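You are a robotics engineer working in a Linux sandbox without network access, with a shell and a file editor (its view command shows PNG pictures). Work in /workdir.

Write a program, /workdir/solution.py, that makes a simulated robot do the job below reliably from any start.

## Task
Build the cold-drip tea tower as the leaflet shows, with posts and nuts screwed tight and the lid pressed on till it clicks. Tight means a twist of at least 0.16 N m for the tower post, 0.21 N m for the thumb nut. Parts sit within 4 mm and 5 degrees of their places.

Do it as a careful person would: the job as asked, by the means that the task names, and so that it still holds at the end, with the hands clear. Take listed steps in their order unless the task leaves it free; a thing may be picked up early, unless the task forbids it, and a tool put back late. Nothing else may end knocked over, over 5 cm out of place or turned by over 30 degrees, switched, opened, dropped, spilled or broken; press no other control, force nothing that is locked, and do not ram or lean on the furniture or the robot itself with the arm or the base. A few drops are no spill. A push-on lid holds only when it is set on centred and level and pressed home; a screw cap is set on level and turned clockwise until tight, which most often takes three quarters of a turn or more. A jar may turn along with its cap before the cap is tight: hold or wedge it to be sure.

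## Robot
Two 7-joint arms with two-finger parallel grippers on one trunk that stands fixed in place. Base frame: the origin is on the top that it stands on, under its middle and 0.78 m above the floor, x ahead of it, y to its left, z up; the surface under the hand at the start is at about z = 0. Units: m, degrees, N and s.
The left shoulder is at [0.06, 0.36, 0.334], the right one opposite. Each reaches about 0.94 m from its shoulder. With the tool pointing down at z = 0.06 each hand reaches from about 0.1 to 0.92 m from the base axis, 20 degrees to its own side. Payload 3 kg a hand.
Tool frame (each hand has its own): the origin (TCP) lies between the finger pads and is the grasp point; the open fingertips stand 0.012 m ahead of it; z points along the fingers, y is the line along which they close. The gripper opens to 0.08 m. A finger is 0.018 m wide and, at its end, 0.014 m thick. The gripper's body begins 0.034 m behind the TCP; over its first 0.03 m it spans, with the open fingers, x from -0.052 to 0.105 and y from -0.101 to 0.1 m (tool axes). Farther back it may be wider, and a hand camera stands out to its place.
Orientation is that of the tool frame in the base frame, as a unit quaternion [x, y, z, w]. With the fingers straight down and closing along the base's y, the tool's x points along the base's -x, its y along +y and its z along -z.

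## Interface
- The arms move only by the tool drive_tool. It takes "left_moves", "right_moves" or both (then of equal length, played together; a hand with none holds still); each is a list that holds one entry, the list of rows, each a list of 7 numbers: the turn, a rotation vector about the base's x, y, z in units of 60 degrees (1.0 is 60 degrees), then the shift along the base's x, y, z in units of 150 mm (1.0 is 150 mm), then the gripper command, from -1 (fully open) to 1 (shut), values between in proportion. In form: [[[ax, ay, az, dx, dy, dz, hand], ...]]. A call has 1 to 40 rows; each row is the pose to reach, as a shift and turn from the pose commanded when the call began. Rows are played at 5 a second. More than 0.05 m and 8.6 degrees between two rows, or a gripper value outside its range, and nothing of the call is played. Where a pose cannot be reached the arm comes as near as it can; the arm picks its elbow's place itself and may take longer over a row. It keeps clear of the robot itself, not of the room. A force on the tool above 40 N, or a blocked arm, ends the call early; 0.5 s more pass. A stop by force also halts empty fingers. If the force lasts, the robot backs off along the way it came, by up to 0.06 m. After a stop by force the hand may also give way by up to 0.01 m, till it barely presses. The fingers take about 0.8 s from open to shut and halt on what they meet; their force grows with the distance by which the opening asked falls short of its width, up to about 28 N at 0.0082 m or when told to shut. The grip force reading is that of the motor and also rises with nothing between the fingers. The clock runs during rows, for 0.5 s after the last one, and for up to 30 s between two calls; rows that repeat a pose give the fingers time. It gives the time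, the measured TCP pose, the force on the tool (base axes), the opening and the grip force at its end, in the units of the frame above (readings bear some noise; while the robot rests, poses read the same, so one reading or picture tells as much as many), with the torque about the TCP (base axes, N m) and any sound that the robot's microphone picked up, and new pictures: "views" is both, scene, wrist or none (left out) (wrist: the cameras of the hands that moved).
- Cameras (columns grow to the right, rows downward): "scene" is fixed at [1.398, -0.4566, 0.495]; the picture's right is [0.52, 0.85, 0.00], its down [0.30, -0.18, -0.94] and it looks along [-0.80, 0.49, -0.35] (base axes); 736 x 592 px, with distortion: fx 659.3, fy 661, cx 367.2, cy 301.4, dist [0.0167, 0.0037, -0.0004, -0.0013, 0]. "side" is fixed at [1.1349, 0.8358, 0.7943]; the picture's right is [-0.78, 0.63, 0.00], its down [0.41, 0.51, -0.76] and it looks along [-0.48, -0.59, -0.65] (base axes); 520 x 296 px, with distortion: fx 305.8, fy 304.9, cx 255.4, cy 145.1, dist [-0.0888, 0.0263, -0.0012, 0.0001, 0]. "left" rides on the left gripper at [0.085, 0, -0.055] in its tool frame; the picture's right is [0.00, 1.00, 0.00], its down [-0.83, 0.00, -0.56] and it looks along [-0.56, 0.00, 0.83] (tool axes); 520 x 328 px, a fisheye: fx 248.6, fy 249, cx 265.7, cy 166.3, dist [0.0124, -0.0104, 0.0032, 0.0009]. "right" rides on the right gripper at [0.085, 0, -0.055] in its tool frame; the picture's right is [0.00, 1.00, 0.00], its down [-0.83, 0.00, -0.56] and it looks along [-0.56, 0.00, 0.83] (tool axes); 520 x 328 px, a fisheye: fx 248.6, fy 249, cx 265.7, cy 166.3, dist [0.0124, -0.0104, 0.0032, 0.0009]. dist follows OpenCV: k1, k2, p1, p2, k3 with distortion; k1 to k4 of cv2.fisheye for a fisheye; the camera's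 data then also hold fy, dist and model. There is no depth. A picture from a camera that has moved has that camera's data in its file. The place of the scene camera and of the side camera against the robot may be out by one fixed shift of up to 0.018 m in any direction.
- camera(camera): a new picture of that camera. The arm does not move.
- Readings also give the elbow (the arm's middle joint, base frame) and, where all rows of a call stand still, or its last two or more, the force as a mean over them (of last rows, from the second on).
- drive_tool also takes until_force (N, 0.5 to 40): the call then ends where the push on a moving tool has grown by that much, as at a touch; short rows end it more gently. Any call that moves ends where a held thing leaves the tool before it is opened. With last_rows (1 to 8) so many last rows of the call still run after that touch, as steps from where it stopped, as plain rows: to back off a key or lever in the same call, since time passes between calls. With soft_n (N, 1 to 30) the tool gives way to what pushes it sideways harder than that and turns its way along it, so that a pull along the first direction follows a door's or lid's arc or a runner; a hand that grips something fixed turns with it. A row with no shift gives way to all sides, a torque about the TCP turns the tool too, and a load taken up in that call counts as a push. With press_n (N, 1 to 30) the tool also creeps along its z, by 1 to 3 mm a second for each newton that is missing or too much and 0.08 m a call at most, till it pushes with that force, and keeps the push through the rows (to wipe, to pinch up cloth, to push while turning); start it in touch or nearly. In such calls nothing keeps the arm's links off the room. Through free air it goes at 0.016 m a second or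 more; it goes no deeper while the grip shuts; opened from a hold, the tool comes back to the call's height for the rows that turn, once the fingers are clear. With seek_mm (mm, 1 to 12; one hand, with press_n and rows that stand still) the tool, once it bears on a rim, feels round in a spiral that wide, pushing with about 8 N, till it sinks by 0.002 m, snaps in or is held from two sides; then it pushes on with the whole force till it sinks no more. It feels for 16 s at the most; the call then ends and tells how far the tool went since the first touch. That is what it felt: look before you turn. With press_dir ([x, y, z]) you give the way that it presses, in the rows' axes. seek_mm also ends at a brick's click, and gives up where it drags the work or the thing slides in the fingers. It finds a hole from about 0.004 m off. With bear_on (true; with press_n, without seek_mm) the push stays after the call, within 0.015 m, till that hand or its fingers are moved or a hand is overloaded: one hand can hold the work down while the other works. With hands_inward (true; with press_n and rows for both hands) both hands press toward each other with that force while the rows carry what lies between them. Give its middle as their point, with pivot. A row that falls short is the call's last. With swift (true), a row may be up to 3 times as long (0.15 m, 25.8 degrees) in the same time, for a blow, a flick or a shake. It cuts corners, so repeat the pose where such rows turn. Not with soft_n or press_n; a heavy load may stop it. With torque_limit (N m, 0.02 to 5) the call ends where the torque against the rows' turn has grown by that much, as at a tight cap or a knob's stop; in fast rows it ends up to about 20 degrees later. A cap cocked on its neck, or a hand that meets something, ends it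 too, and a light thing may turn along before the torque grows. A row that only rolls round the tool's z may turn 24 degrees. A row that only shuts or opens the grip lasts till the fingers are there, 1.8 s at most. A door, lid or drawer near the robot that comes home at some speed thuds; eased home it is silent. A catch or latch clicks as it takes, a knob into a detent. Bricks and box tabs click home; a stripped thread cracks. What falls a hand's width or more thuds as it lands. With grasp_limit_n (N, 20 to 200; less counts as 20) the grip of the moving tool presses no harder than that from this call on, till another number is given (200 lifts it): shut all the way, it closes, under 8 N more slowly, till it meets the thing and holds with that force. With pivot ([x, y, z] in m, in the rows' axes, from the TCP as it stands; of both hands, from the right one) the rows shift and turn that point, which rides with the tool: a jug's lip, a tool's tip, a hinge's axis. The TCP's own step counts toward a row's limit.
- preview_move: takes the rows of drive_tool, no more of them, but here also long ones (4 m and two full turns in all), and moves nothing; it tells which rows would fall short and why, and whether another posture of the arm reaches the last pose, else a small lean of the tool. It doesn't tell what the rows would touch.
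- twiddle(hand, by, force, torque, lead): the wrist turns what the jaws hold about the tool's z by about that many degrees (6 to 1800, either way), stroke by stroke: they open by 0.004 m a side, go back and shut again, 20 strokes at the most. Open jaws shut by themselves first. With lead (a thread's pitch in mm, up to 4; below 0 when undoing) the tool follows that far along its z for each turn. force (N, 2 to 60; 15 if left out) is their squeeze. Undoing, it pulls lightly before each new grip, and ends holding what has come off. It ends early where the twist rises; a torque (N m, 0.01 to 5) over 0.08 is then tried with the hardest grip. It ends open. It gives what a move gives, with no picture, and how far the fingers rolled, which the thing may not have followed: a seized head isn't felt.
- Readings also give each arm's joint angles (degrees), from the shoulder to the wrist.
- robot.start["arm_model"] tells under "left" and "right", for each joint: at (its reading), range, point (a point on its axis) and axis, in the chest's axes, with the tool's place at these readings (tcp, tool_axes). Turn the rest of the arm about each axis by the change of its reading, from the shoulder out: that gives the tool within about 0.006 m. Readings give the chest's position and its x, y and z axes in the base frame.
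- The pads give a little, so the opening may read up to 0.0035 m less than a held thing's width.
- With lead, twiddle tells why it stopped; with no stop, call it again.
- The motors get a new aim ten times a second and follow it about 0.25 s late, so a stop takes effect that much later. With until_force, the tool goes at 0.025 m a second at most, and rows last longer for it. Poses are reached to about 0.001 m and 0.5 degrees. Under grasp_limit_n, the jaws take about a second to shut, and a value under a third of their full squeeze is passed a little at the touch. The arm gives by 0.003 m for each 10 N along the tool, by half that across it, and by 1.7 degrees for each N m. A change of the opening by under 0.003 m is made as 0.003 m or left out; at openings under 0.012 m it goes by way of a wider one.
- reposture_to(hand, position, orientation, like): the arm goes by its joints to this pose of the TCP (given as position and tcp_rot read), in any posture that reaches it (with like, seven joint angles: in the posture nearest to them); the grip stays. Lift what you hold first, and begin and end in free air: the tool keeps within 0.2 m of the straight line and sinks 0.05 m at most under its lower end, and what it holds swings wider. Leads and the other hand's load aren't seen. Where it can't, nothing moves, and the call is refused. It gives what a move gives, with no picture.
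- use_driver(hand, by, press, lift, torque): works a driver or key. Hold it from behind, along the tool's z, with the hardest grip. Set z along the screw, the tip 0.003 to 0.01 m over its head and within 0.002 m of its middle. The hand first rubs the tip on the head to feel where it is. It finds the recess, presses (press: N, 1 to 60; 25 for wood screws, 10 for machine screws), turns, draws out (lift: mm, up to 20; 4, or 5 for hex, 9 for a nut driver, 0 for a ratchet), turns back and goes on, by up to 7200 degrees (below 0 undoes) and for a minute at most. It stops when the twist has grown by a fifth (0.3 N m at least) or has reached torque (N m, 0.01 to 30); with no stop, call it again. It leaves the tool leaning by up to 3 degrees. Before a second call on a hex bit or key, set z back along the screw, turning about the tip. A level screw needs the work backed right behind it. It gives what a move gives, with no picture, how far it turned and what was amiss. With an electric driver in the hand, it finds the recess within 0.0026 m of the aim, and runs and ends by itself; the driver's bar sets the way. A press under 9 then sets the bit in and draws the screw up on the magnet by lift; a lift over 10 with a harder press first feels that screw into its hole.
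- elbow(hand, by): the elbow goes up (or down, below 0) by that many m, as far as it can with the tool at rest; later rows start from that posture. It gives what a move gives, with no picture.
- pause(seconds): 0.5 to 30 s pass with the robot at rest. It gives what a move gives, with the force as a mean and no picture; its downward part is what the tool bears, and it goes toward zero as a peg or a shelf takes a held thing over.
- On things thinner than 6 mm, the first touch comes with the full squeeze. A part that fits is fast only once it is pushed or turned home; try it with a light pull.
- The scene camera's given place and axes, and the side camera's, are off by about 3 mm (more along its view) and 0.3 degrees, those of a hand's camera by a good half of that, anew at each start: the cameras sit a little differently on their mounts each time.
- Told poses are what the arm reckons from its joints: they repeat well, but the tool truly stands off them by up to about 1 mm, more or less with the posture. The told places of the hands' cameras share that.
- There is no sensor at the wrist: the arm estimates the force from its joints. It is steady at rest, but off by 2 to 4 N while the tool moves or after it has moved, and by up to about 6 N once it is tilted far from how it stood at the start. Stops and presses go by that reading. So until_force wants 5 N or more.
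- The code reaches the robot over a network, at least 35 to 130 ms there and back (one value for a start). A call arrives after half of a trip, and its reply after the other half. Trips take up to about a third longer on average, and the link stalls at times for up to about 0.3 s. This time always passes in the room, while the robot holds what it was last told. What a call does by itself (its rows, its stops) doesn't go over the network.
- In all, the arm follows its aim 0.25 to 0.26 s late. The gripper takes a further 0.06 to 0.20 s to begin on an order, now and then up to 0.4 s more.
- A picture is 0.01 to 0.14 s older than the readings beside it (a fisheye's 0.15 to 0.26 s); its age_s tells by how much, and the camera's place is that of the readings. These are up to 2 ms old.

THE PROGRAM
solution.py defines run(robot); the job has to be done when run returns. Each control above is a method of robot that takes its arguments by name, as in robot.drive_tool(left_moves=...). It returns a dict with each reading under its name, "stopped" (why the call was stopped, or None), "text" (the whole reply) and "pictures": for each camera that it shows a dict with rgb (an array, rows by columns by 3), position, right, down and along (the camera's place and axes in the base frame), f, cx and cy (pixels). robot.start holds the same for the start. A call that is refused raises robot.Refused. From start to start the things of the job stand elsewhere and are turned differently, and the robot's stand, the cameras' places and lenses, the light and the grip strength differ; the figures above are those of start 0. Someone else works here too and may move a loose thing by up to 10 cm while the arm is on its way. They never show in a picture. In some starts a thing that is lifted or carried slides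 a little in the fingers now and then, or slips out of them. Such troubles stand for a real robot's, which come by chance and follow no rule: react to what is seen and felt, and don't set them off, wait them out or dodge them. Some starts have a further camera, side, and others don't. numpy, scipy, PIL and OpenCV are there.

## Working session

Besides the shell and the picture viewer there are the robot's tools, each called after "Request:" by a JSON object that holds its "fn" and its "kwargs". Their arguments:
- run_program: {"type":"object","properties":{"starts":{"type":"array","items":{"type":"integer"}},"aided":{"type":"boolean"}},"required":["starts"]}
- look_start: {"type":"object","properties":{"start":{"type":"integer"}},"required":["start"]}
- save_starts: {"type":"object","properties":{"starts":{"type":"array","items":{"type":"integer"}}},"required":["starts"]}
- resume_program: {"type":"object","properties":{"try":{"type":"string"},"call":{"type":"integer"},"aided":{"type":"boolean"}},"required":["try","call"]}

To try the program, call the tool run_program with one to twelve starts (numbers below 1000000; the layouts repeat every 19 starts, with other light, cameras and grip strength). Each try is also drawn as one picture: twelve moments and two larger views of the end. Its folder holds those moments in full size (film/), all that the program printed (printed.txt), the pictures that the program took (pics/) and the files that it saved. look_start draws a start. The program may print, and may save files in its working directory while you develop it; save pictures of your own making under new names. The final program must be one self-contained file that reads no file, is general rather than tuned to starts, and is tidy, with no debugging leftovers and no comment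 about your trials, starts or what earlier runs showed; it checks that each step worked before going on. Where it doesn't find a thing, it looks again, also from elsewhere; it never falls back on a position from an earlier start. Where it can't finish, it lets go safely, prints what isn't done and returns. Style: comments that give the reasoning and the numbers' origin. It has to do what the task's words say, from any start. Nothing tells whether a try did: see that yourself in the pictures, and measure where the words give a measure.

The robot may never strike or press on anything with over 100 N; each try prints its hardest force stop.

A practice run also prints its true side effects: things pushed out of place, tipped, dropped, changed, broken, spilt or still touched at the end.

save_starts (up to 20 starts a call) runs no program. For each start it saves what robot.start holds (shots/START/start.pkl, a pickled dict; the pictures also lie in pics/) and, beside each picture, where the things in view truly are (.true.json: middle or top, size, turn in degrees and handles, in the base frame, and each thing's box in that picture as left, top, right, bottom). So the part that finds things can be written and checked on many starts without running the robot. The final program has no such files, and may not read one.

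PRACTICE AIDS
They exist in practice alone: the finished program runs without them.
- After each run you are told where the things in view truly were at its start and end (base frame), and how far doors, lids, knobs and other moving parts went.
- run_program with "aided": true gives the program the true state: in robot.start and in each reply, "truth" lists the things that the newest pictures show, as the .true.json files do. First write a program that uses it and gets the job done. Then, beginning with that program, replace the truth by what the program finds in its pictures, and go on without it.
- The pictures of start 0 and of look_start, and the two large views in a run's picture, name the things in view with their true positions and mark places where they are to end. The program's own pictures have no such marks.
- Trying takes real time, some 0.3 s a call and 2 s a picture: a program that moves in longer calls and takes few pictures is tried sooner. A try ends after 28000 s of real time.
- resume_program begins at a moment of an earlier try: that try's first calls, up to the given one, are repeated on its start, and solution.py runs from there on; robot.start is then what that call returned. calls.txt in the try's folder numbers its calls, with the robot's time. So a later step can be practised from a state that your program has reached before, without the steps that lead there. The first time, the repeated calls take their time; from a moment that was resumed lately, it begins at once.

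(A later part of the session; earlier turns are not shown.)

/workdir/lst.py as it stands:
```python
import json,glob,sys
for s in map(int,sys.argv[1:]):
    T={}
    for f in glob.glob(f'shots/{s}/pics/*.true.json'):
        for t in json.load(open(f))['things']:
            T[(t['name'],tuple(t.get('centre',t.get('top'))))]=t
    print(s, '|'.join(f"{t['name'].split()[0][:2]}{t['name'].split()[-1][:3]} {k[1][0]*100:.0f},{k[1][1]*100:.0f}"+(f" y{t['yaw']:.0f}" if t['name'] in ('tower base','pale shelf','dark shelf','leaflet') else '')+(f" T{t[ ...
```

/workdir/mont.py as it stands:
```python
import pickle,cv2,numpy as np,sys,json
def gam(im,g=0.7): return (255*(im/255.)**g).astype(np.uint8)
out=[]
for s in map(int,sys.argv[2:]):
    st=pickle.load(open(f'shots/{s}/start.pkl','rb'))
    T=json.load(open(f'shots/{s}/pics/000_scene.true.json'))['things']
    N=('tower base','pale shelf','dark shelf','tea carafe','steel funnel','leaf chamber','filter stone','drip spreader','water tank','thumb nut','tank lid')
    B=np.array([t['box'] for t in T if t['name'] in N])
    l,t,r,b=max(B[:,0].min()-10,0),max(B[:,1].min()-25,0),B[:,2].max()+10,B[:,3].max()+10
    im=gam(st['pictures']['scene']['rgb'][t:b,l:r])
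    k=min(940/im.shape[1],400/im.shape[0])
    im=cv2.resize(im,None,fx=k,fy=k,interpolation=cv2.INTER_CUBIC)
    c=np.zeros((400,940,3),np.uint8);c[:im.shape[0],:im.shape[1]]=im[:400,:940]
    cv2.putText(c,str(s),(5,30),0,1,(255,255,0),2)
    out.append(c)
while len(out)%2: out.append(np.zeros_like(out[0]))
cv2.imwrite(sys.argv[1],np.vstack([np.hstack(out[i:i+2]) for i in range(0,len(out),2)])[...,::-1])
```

View /workdir/v/a.png

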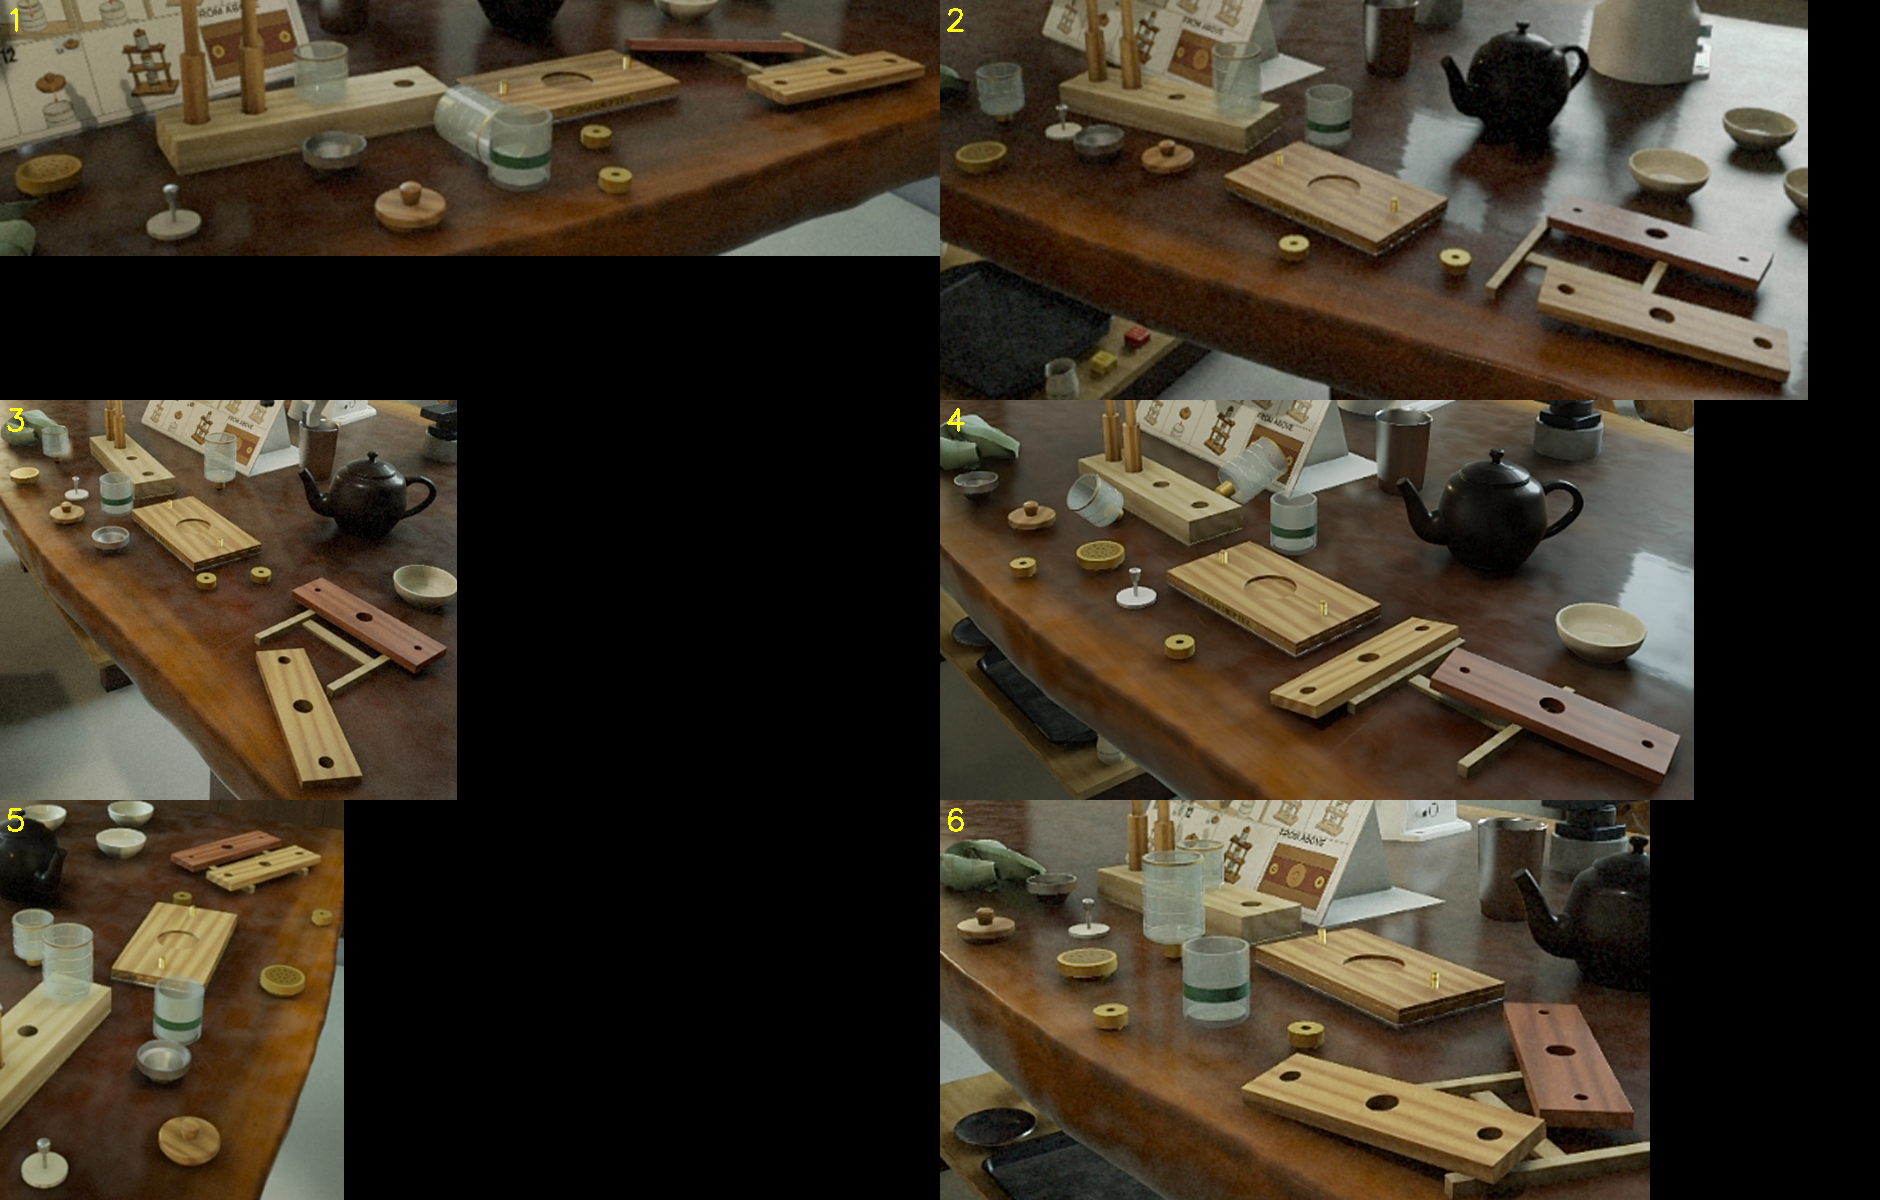

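View /workdir/v/b.png

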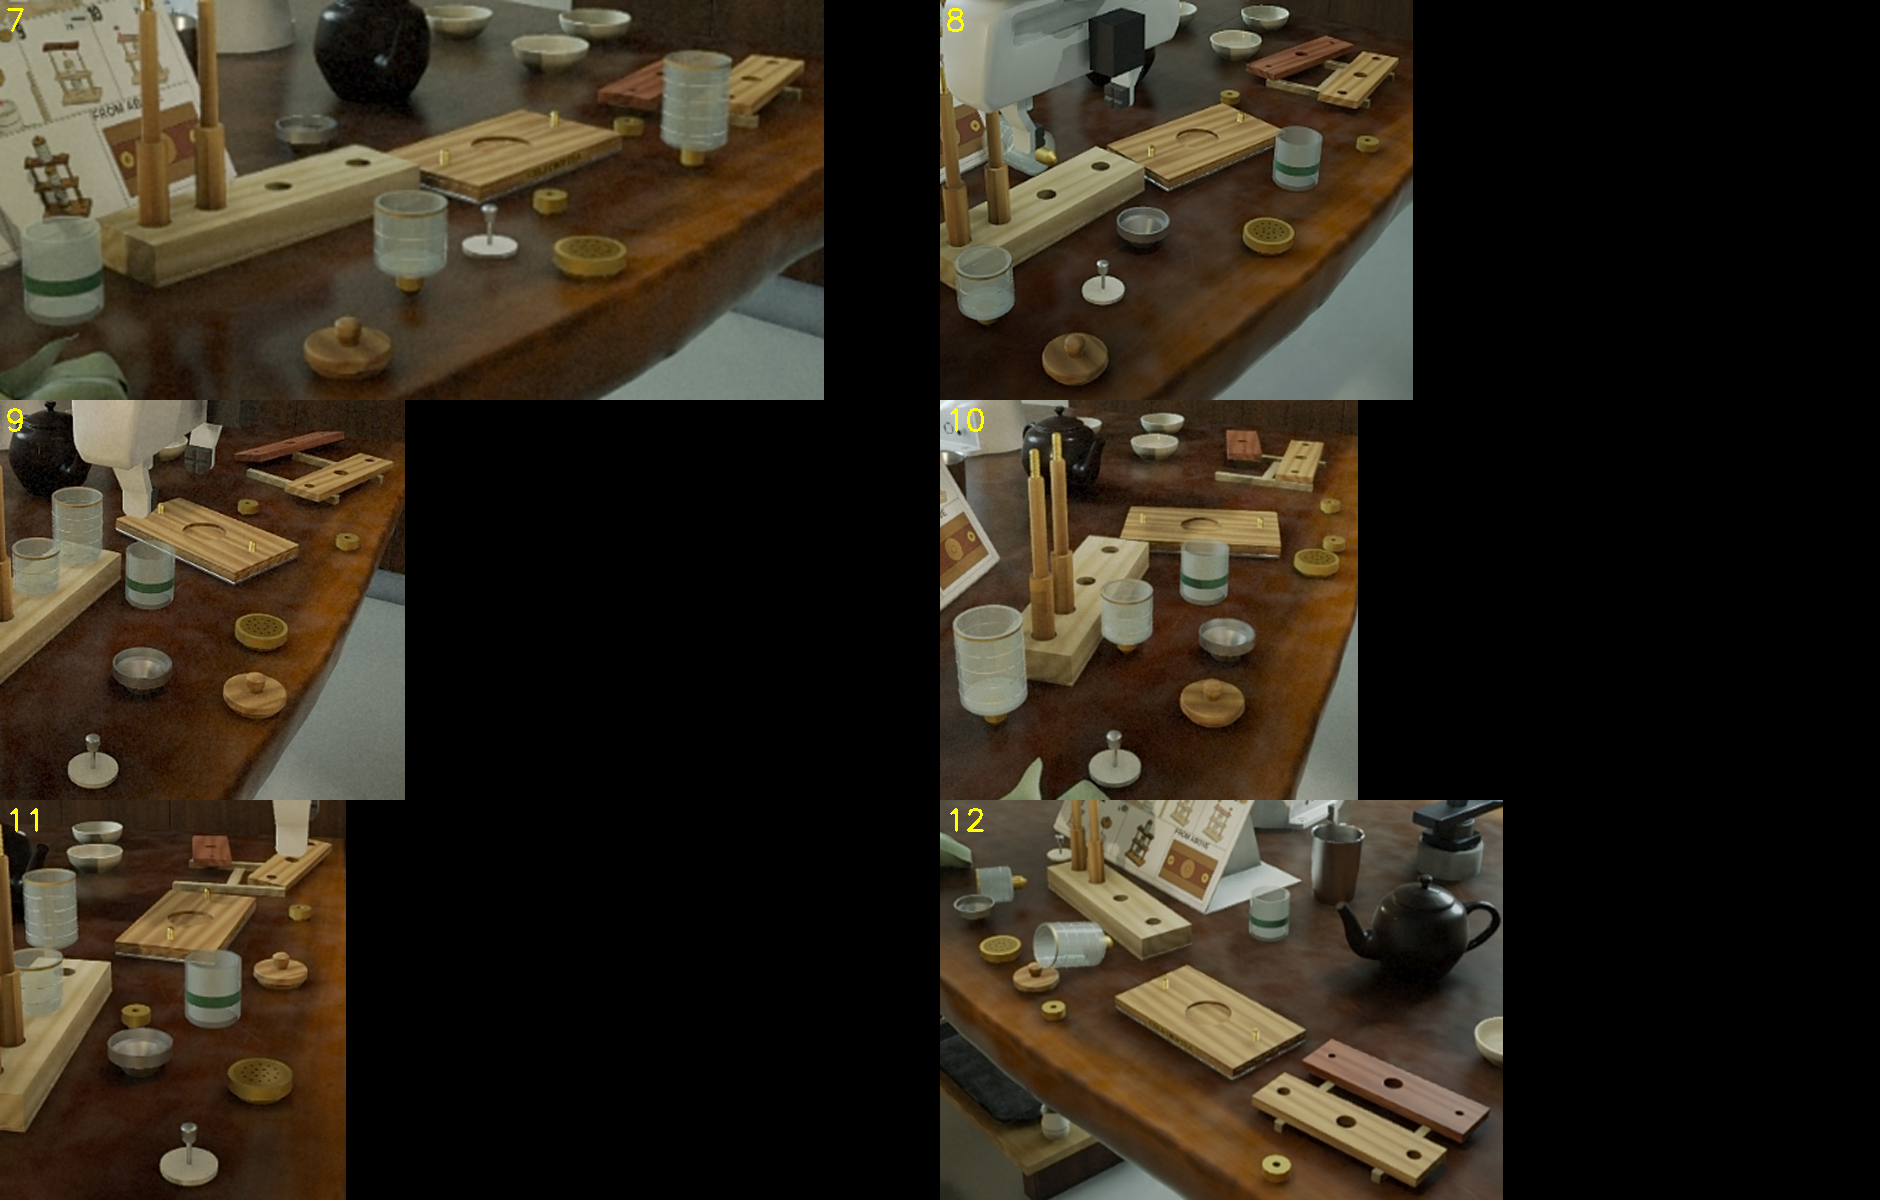

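View /workdir/v/c.png

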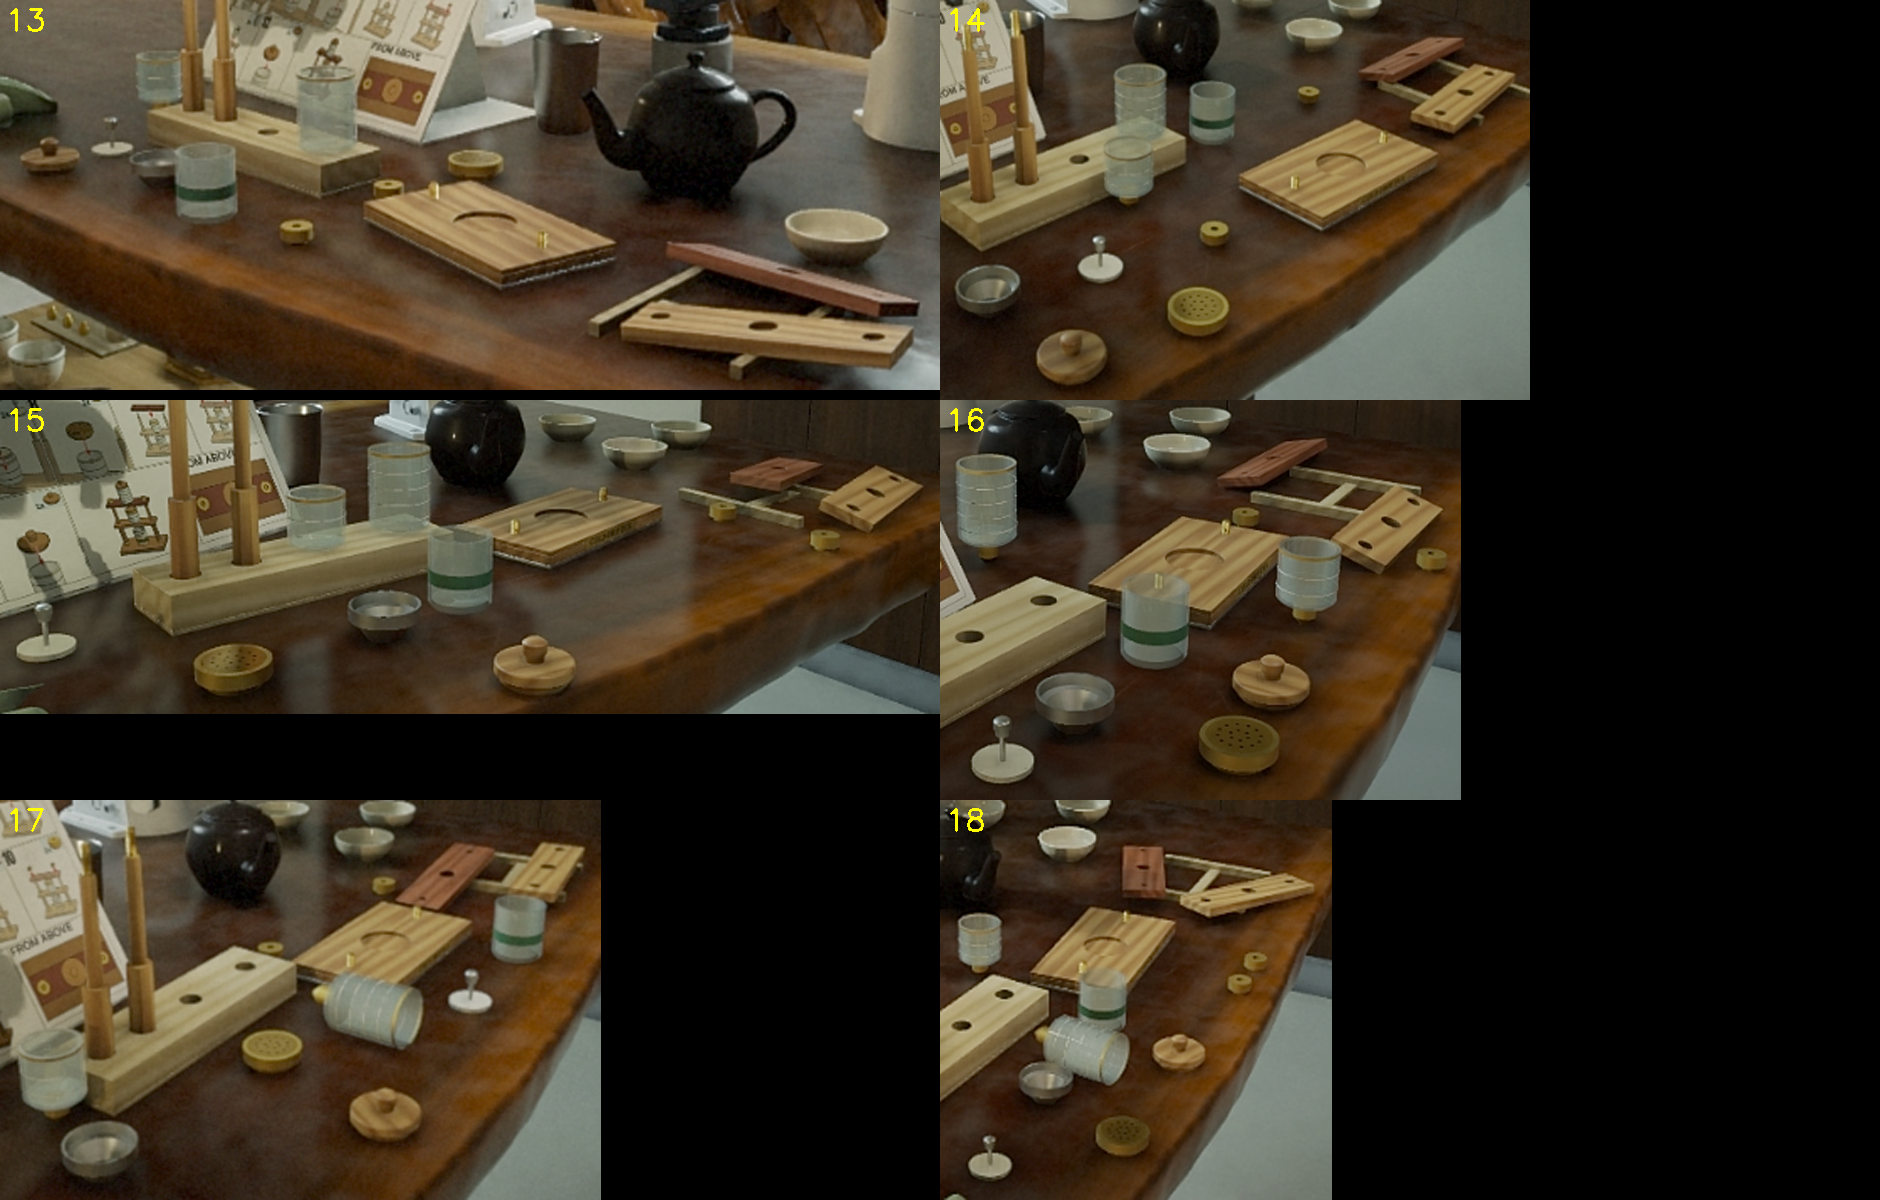

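```bash
cd /workdir
cat > probe_lib.py <<'E'
import numpy as np, time, pickle
from scipy.spatial.transform import Rotation as Rot
DOWN=np.diag([-1.,1,-1])
def rz(a): return Rot.from_euler('z',a,degrees=True).as_matrix()
def ry(a): return Rot.from_euler('y',a,degrees=True).as_matrix()
def ori(yaw,pitch=0): return rz(yaw)@ry(pitch)@DOWN
class P:
    def __init__(s,robot):
        s.r=robot; s.st=robot.start; s.g={'left':-1,'right':-1}; s.log=[]
    def pose(s,h): return np.array(s.st[h+'_position']),Rot.from_quat(s.st[h+'_tcp_rot']).as_matrix()
    def rows(s,h,p,R,step=.04,hold=1):
        p0,R0=s.pose(h); R=R0 if R is None else R; p=p0 if p is None else np.array(p)
        w=Rot.from_matrix(R@R0.T).as_rotvec(degrees=True); d=p-p0
        n=max(1,int(np.ceil(max(np.linalg.norm(d)/step,np.linalg.norm(w)/8))))
        return [[*(w*k/60),*(d*k/.15),s.g[h]] for k in list(np.arange(1,n+1)/n)+[1]*hold]
    def go(s,h,p=None,R=None,step=.04,hold=1,w=None,**kw):
        if w is not None: s.g[h]=1-2*w/.08
        t=time.time()
        s.st=s.r.drive_tool(**{h+'_moves':[[[float(x) for x in r] for r in s.rows(h,p,R,step,hold)]]},**kw)
        s.say(h,f'go {None if p is None else np.round(p,4)} {time.time()-t:.1f}s')
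    def say(s,h,m=''):
        print(m,'t',s.st['clock'],s.st[h+'_position'],'F',s.st[h+'_force'],'T',s.st[h+'_torque'],'w',s.st[h+'_grip_width'],s.st[h+'_grip_force'],'q',np.round(s.st[h+'_joint angles']).astype(int).tolist(),s.st['stopped'])
    def pic(s,c):
        r=s.r.camera(camera=c); s.log.append((c,r,dict(s.st,pictures=None))); return r
    def save(s): pickle.dump(s.log,open('log.pkl','wb'))
    def look(s,h,target,dist,yaw,pitch=0):
        R=ori(yaw,pitch); al=R@np.array([-.56,0,.83]); al/=np.linalg.norm(al)
        s.go(h,np.array(target)-al*dist-R@np.array([.085,0,-.055]),R,hold=2); return s.pic(h)
E
cat probe_lib.py > solution.py; cat >> solution.py <<'E'
def run(robot):
    import os
    print(os.getcwd(), os.cpu_count())
    t=time.time(); a=np.random.rand(1000,1000); a@a; print('mm',time.time()-t)
    b=P(robot)
    print(robot.preview_move(right_moves=[[[0,0,0,0,0,1,-1],[0,0,3,0,0,1,-1],[0,0,3,5,0,1,-1]]]))
    p,R=b.pose('right')
    b.go('right',[p[0],p[1],.40])
    b.go('right',[.42,-.3,.40],ori(90))
    b.go('right',[.42,-.3,.36],ori(185))
    t=time.time(); r=b.pic('right'); print('pic',time.time()-t,r.keys(),r['text'])
    b.pic('scene')
    b.go('right',[.36,-.40,.31],ori(190),hold=2); b.pic('right')
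    b.go('right',[.34,-.30,.31],ori(190),hold=2); b.pic('right')
    b.go('right',[.32,-.2,.31],ori(190),hold=2); b.pic('right')
    b.go('right',[.7,-.3,.36],ori(180),hold=2)
    b.go('right',[.8,-.3,.15],ori(180),hold=2)
    for y in (180,135,90,45,0,-45,-90):
        b.go('right',[.8,-.3,.15],ori(y),hold=2); b.pic('scene')
    b.save()
E
```

```text
(no output)
```

Request:
{"fn": "run_program", "kwargs": {"starts": [15], "aided": true}}

```text
start 15: the program ran to its end; ended at 33 s after 28 calls; force stops 0; side effects: none; picture: runs/002_start15/film.png
truly, at the start (base frame, m): tower base middle [0.533, 0.096, 0.017], turned 100.0 degrees; pale shelf middle [0.69, 0.439, 0.014], turned -77.0 degrees; dark shelf middle [0.561, 0.45, 0.017], turned 107.0 degrees; tea carafe middle [0.618, -0.115, 0.031], turned 87.0 degrees; steel funnel middle [0.634, -0.207, 0.014], turned -101.0 degrees; leaf chamber middle [0.495, -0.179, 0.048], turned 88.0 degrees; filter stone middle [0.496, -0.422, 0.019], turned 176.0 degrees; drip spreader middle [0.636, -0.34, 0.009], turned 133.0 degrees; water tank middle [0.499, -0.089, 0.06], turned 88.0 degrees; tower post middle [0.49, -0.304, 0.115], turned 88.0 degrees; thumb nut middle [0.734, 0.266, 0.008], turned 135.0 degrees; tower post middle [0.492, -0.249, 0.115], turned 88.0 degrees; thumb nut middle [0.606, 0.273, 0.008], turned 85.0 degrees; tank lid middle [0.769, -0.173, 0.016], turned 82.0 degrees; parts block middle [0.494, -0.194, 0.017], turned 88.0 degrees; leaflet middle [0.283, -0.322, 0.133], turned 102.0 degrees
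truly, at the end (base frame, m): tower base middle [0.533, 0.096, 0.017], turned 100.0 degrees; pale shelf middle [0.69, 0.439, 0.014], turned -77.0 degrees; dark shelf middle [0.561, 0.45, 0.017], turned 107.0 degrees; tea carafe middle [0.618, -0.115, 0.031], turned 87.0 degrees; steel funnel middle [0.634, -0.207, 0.014], turned -101.0 degrees; leaf chamber middle [0.495, -0.179, 0.048], turned 88.0 degrees; filter stone middle [0.496, -0.422, 0.019], turned 176.0 degrees; drip spreader middle [0.636, -0.34, 0.009], turned 133.0 degrees; water tank middle [0.499, -0.089, 0.06], turned 88.0 degrees; tower post middle [0.49, -0.304, 0.115], turned 88.0 degrees; thumb nut middle [0.734, 0.266, 0.008], turned 135.0 degrees; tower post middle [0.492, -0.249, 0.115], turned 88.0 degrees; thumb nut middle [0.606, 0.273, 0.008], turned 85.0 degrees; tank lid middle [0.769, -0.173, 0.016], turned 82.0 degrees; linen napkin middle [0.644, -0.552, 0.016], its own corners [[0.629, -0.573, 0.001], [0.657, -0.482, 0.001], [0.603, -0.459, 0.024], [0.595, -0.682, 0.002]], 30% lying open; parts block middle [0.494, -0.194, 0.017], turned 88.0 degrees
.322, 0.133], 'size': [0.42, 0.193, 0.265], 'yaw': 102.0, 'tilt': 0, 'foot_top_z': [0.0, 0.265]}], 'pictures': {}}
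go [ 0.5141 -0.2455  0.4   ] 1.3s t 1.5 [0.5138, -0.2454, 0.4003] F [-0.6, -0.4, -0.6] T [0.0, -0.06, 0.0] w 0.08 0.1 q [8, -16, 5, 126, 2, 70, 13] None
go [ 0.42 -0.3   0.4 ] 3.1s t 4.6 [0.4206, -0.3, 0.3996] F [-1.9, -0.1, -0.9] T [0.08, -0.32, 0.07] w 0.08 0.0 q [21, -36, -10, 142, -6, 73, -75] None
go [ 0.42 -0.3   0.36] 3.0s t 7.8 [0.4198, -0.3001, 0.36] F [-0.7, 1.1, 0.3] T [-0.15, -0.2, 0.06] w 0.08 0.0 q [42, -39, -28, 147, -18, 70, -159] None
pic 1.8023748397827148 dict_keys(['stopped', 'text', 'taken', 'truth', 'pictures']) taken
go [ 0.36 -0.4   0.31] 1.5s t 9.6 [0.36, -0.3997, 0.3106] F [-2.7, 1.1, -0.1] T [-0.02, -0.45, 0.02] w 0.08 0.0 q [30, -54, -35, 160, -29, 71, -172] None
go [ 0.34 -0.3   0.31] 1.1s t 11.2 [0.3396, -0.2999, 0.3092] F [-0.1, -0.5, 0.5] T [0.0, -0.22, 0.06] w 0.08 0.2 q [38, -53, -25, 163, -21, 69, -159] None
go [ 0.32 -0.2   0.31] 1.4s t 12.8 [0.3205, -0.2003, 0.3101] F [-2.2, -0.8, -0.7] T [0.14, -0.39, 0.1] w 0.08 0.0 q [48, -46, -16, 161, -13, 64, -148] None
go [ 0.7  -0.3   0.36] 3.1s t 15.8 [0.6996, -0.2997, 0.3605] F [-2.5, -1.5, -0.7] T [0.05, -0.42, 0.04] w 0.08 0.0 q [38, 19, -38, 94, 12, 72, -182] None
go [ 0.8  -0.3   0.15] 2.1s t 18.0 [0.7998, -0.3001, 0.1501] F [-0.8, -0.5, -0.7] T [0.04, -0.1, 0.01] w 0.08 0.0 q [25, 50, -29, 75, 25, 60, -188] None
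go [ 0.8  -0.3   0.15] 1.3s t 19.1 [0.8001, -0.3002, 0.15] F [-0.6, -0.7, -1.0] T [0.03, -0.09, -0.03] w 0.08 0.1 q [25, 50, -29, 75, 25, 61, -188] None
go [ 0.8  -0.3   0.15] 1.6s t 21.5 [0.8007, -0.3003, 0.1498] F [-1.1, -0.6, -0.4] T [0.09, -0.13, 0.08] w 0.08 0.0 q [30, 54, -37, 74, 33, 63, -146] None
go [ 0.8  -0.3   0.15] 1.4s t 23.7 [0.8001, -0.2994, 0.1499] F [-0.5, -0.8, -1.2] T [0.08, -0.25, 0.02] w 0.08 0.1 q [34, 56, -44, 74, 39, 65, -103] None
go [ 0.8  -0.3   0.15] 1.1s t 25.9 [0.7994, -0.3005, 0.1501] F [-0.2, -0.6, -3.4] T [0.0, -0.17, 0.06] w 0.08 0.1 q [37, 59, -50, 74, 45, 67, -61] None
go [ 0.8  -0.3   0.15] 1.3s t 28.1 [0.8002, -0.2999, 0.1498] F [-0.4, -0.6, 0.0] T [0.04, -0.07, 0.05] w 0.08 0.1 q [39, 62, -54, 73, 50, 70, -17] None
go [ 0.8  -0.3   0.15] 1.8s t 30.3 [0.8003, -0.3003, 0.1501] F [-1.0, 0.2, -0.2] T [0.01, -0.14, 0.08] w 0.08 0.0 q [41, 64, -59, 73, 54, 72, 26] None
go [ 0.8  -0.3   0.15] 2.0s t 32.5 [0.8004, -0.2997, 0.1501] F [1.1, -0.8, -0.6] T [-0.03, 0.07, 0.06] w 0.08 0.0 q [42, 67, -63, 72, 59, 74, 70] None
```

```bash
cd /workdir; ls runs/* runs/002*/pics; head -c 1500 runs/002*/printed.txt; head -5 runs/002*/calls.txt | cut -c1-200
cat > grid.py <<'E'
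import cv2,numpy as np,sys
def gam(im,g=0.7): return (255*(im/255.)**g).astype(np.uint8)
def grid(ims,cols,out=None,k=1):
    ims=[cv2.resize(i,None,fx=k,fy=k,interpolation=cv2.INTER_CUBIC if k>1 else cv2.INTER_AREA) if k!=1 else i for i in ims]
    h=max(i.shape[0] for i in ims);w=max(i.shape[1] for i in ims)
    o=np.zeros((h*((len(ims)+cols-1)//cols),w*cols,3),np.uint8)
    for n,i in enumerate(ims): o[n//cols*h:n//cols*h+i.shape[0],n%cols*w:n%cols*w+i.shape[1]]=i
    if out: cv2.imwrite(out,o)
    return o
if __name__=='__main__':
    # grid.py out cols k [l,t,r,b] files
    a=sys.argv[4:];box=None
    if ',' in a[0]: box=list(map(int,a.pop(0).split(',')))
    ims=[gam(cv2.imread(f)) for f in a]
    if box: ims=[i[box[1]:box[3],box[0]:box[2]] for i in ims]
    grid(ims,int(sys.argv[2]),sys.argv[1],float(sys.argv[3]))
E
python3 grid.py v/a.png 2 1.8 runs/002*/pics/*right.png
```

```text
runs/002_start15:
calls.txt
film
film.png
log.pkl
pics
printed.txt
solution.py

runs/002_start15/pics:
000_left.json
000_left.png
000_right.json
000_right.png
000_scene.json
000_scene.png
000_side.json
000_side.png
006_right.json
006_right.png
007_scene.json
007_scene.png
009_right.json
009_right.png
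011_right.json
011_right.png
013_right.json
013_right.png
019_scene.json
019_scene.png
021_scene.json
021_scene.png
023_scene.json
023_scene.png
025_scene.json
025_scene.png
027_scene.json
027_scene.png
029_scene.json
029_scene.png
031_scene.json
031_scene.png
/workdir/runs/002_start15 2
mm 0.04381918907165527
{'stopped': None, 'text': 'right hand would fall short: row 3 (row 3: the arm is stretched; short by 0.492 m and 0.0 degrees; no clear posture reaches the last pose from here)', 'right hand would fall short': 'row 3 (row 3: the arm is stretched; short by 0.492 m and 0.0 degrees; no clear posture reaches the last pose from here)', 'truth': [{'name': 'tower base', 'centre': [0.533, 0.096, 0.017], 'size': [0.21, 0.12, 0.034], 'yaw': 100.0, 'tilt': 0, 'foot_top_z': [0.0, 0.034]}, {'name': 'pale shelf', 'centre': [0.69, 0.439, 0.014], 'size': [0.2, 0.058, 0.012], 'yaw': -77.0, 'tilt': 17, 'foot_top_z': [0.0, 0.029]}, {'name': 'dark shelf', 'centre': [0.561, 0.45, 0.017], 'size': [0.2, 0.058, 0.012], 'yaw': 107.0, 'tilt': 6, 'foot_top_z': [0.0, 0.033]}, {'name': 'tea carafe', 'centre': [0.618, -0.115, 0.031], 'size': [0.056, 0.056, 0.062], 'yaw': 87.0, 'tilt': 0, 'foot_top_z': [0.0, 0.062]}, {'name': 'steel funnel', 'centre': [0.634, -0.207, 0.014], 'size': [0.058, 0.058, 0.027], 'yaw': -101.0, 'tilt': 0, 'foot_top_z': [0.0, 0.027]}, {'name': 'leaf chamber', 'centre': [0.495, -0.179, 0.048], 'size': [0.053, 0.053, 0.072], 'yaw': 88.0, 'tilt': 0, 'foot_top_z': [0.012, 0.084]}, {'name': 'filter stone', 'centre': [0.496, -0.422, 0.019], 'size': [0.042, 0.042, 0.038], 'yaw': 176.0, 'tilt': 0, 'foot_top_z': [0.0, 0.038]}, {'name': 'drip spreader', 'centre': [0.636, -0.34, 0.009], 'size': [0.054, 0.054, 0.018], 'yaw': 133.0, 'tilt': 0, '1 0.1 s preview_move
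2 1.5 s drive_tool
3 4.6 s drive_tool
4 7.8 s drive_tool
5 7.8 s camera
```

View /workdir/v/a.png

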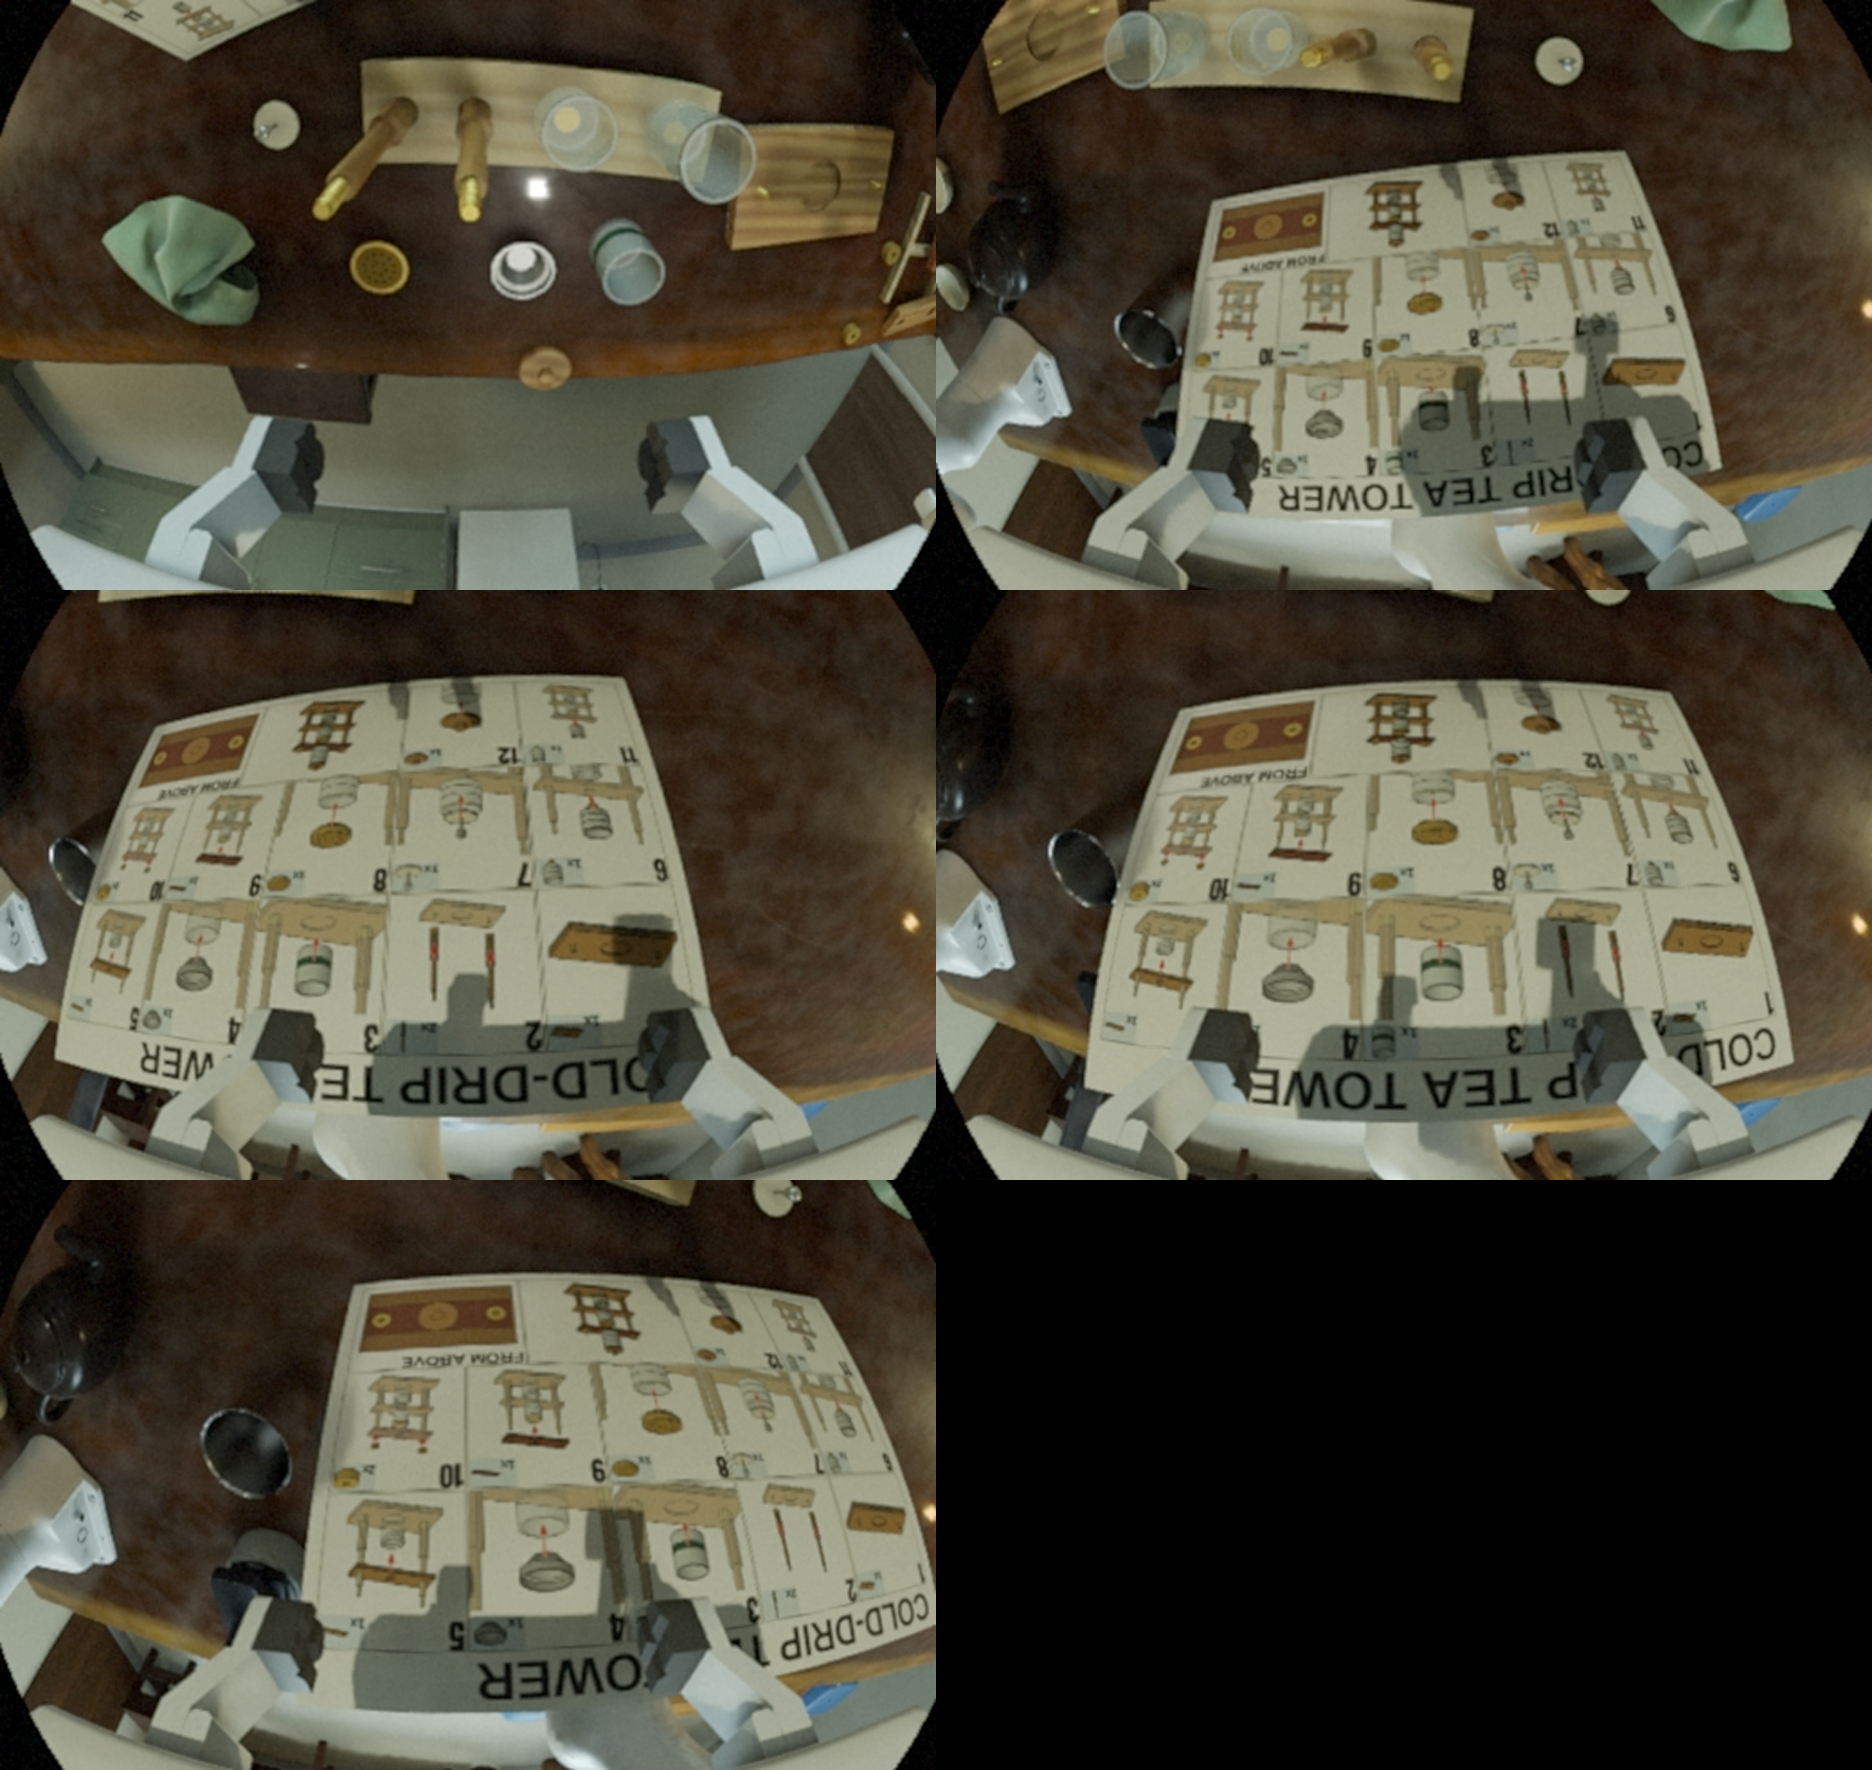

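```bash
cd /workdir
cat > t.py <<'E'
import pickle,numpy as np,cv2
from grid import *
from scipy.spatial.transform import Rotation as Rot
L=pickle.load(open('runs/002_start15/log.pkl','rb'))
def proj(c,P):
    R=np.array([c['right'],c['down'],c['along']]);Q=(P-c['position'])@R.T
    K=np.array([[c['f'],0,c['cx']],[0,c['fy'],c['cy']],[0,0,1]])
    return cv2.projectPoints(Q.reshape(-1,1,3),np.zeros(3),np.zeros(3),K,np.array(c['dist']))[0][:,0]
def box(x,y,z):
    V=np.array([[a,b,c] for a in x for b in y for c in z]);return [(V[i],V[j]) for i in range(8) for j in range(i) if bin(i^j).count('1')==1]
ims=[]
for c,r,st in L[-7:]:
    p=r['pictures']['scene'];R=Rot.from_quat(st['right_tcp_rot']).as_matrix();t=np.array(st['right_position'])
    u=proj(p,t[None])[0].astype(int);k=2
    im=cv2.resize(gam(p['rgb'])[...,::-1],None,fx=k,fy=k,interpolation=cv2.INTER_CUBIC)
    for a,b in box((-.03,.03),(-.1,.1),(-.034,-.11))+box((.07,.105),(-.02,.02),(-.04,-.08)):
        q=(proj(p,np.array([a,b])@R.T+t)+.5)*k-.5;cv2.line(im,tuple(q[0].astype(int)),tuple(q[1].astype(int)),(0,0,255),1)
    im=cv2.copyMakeBorder(im,600,600,600,600,0)
    ims.append(im[600+(u[1]-260)*k:600+(u[1]+20)*k,600+(u[0]-120)*k:600+(u[0]+120)*k])
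print(p['position'],u)
grid(ims,4,'v/a.png')
E
python3 t.py
```

```text
[ 1.2695 -0.6607  0.3309] [346 354]
```

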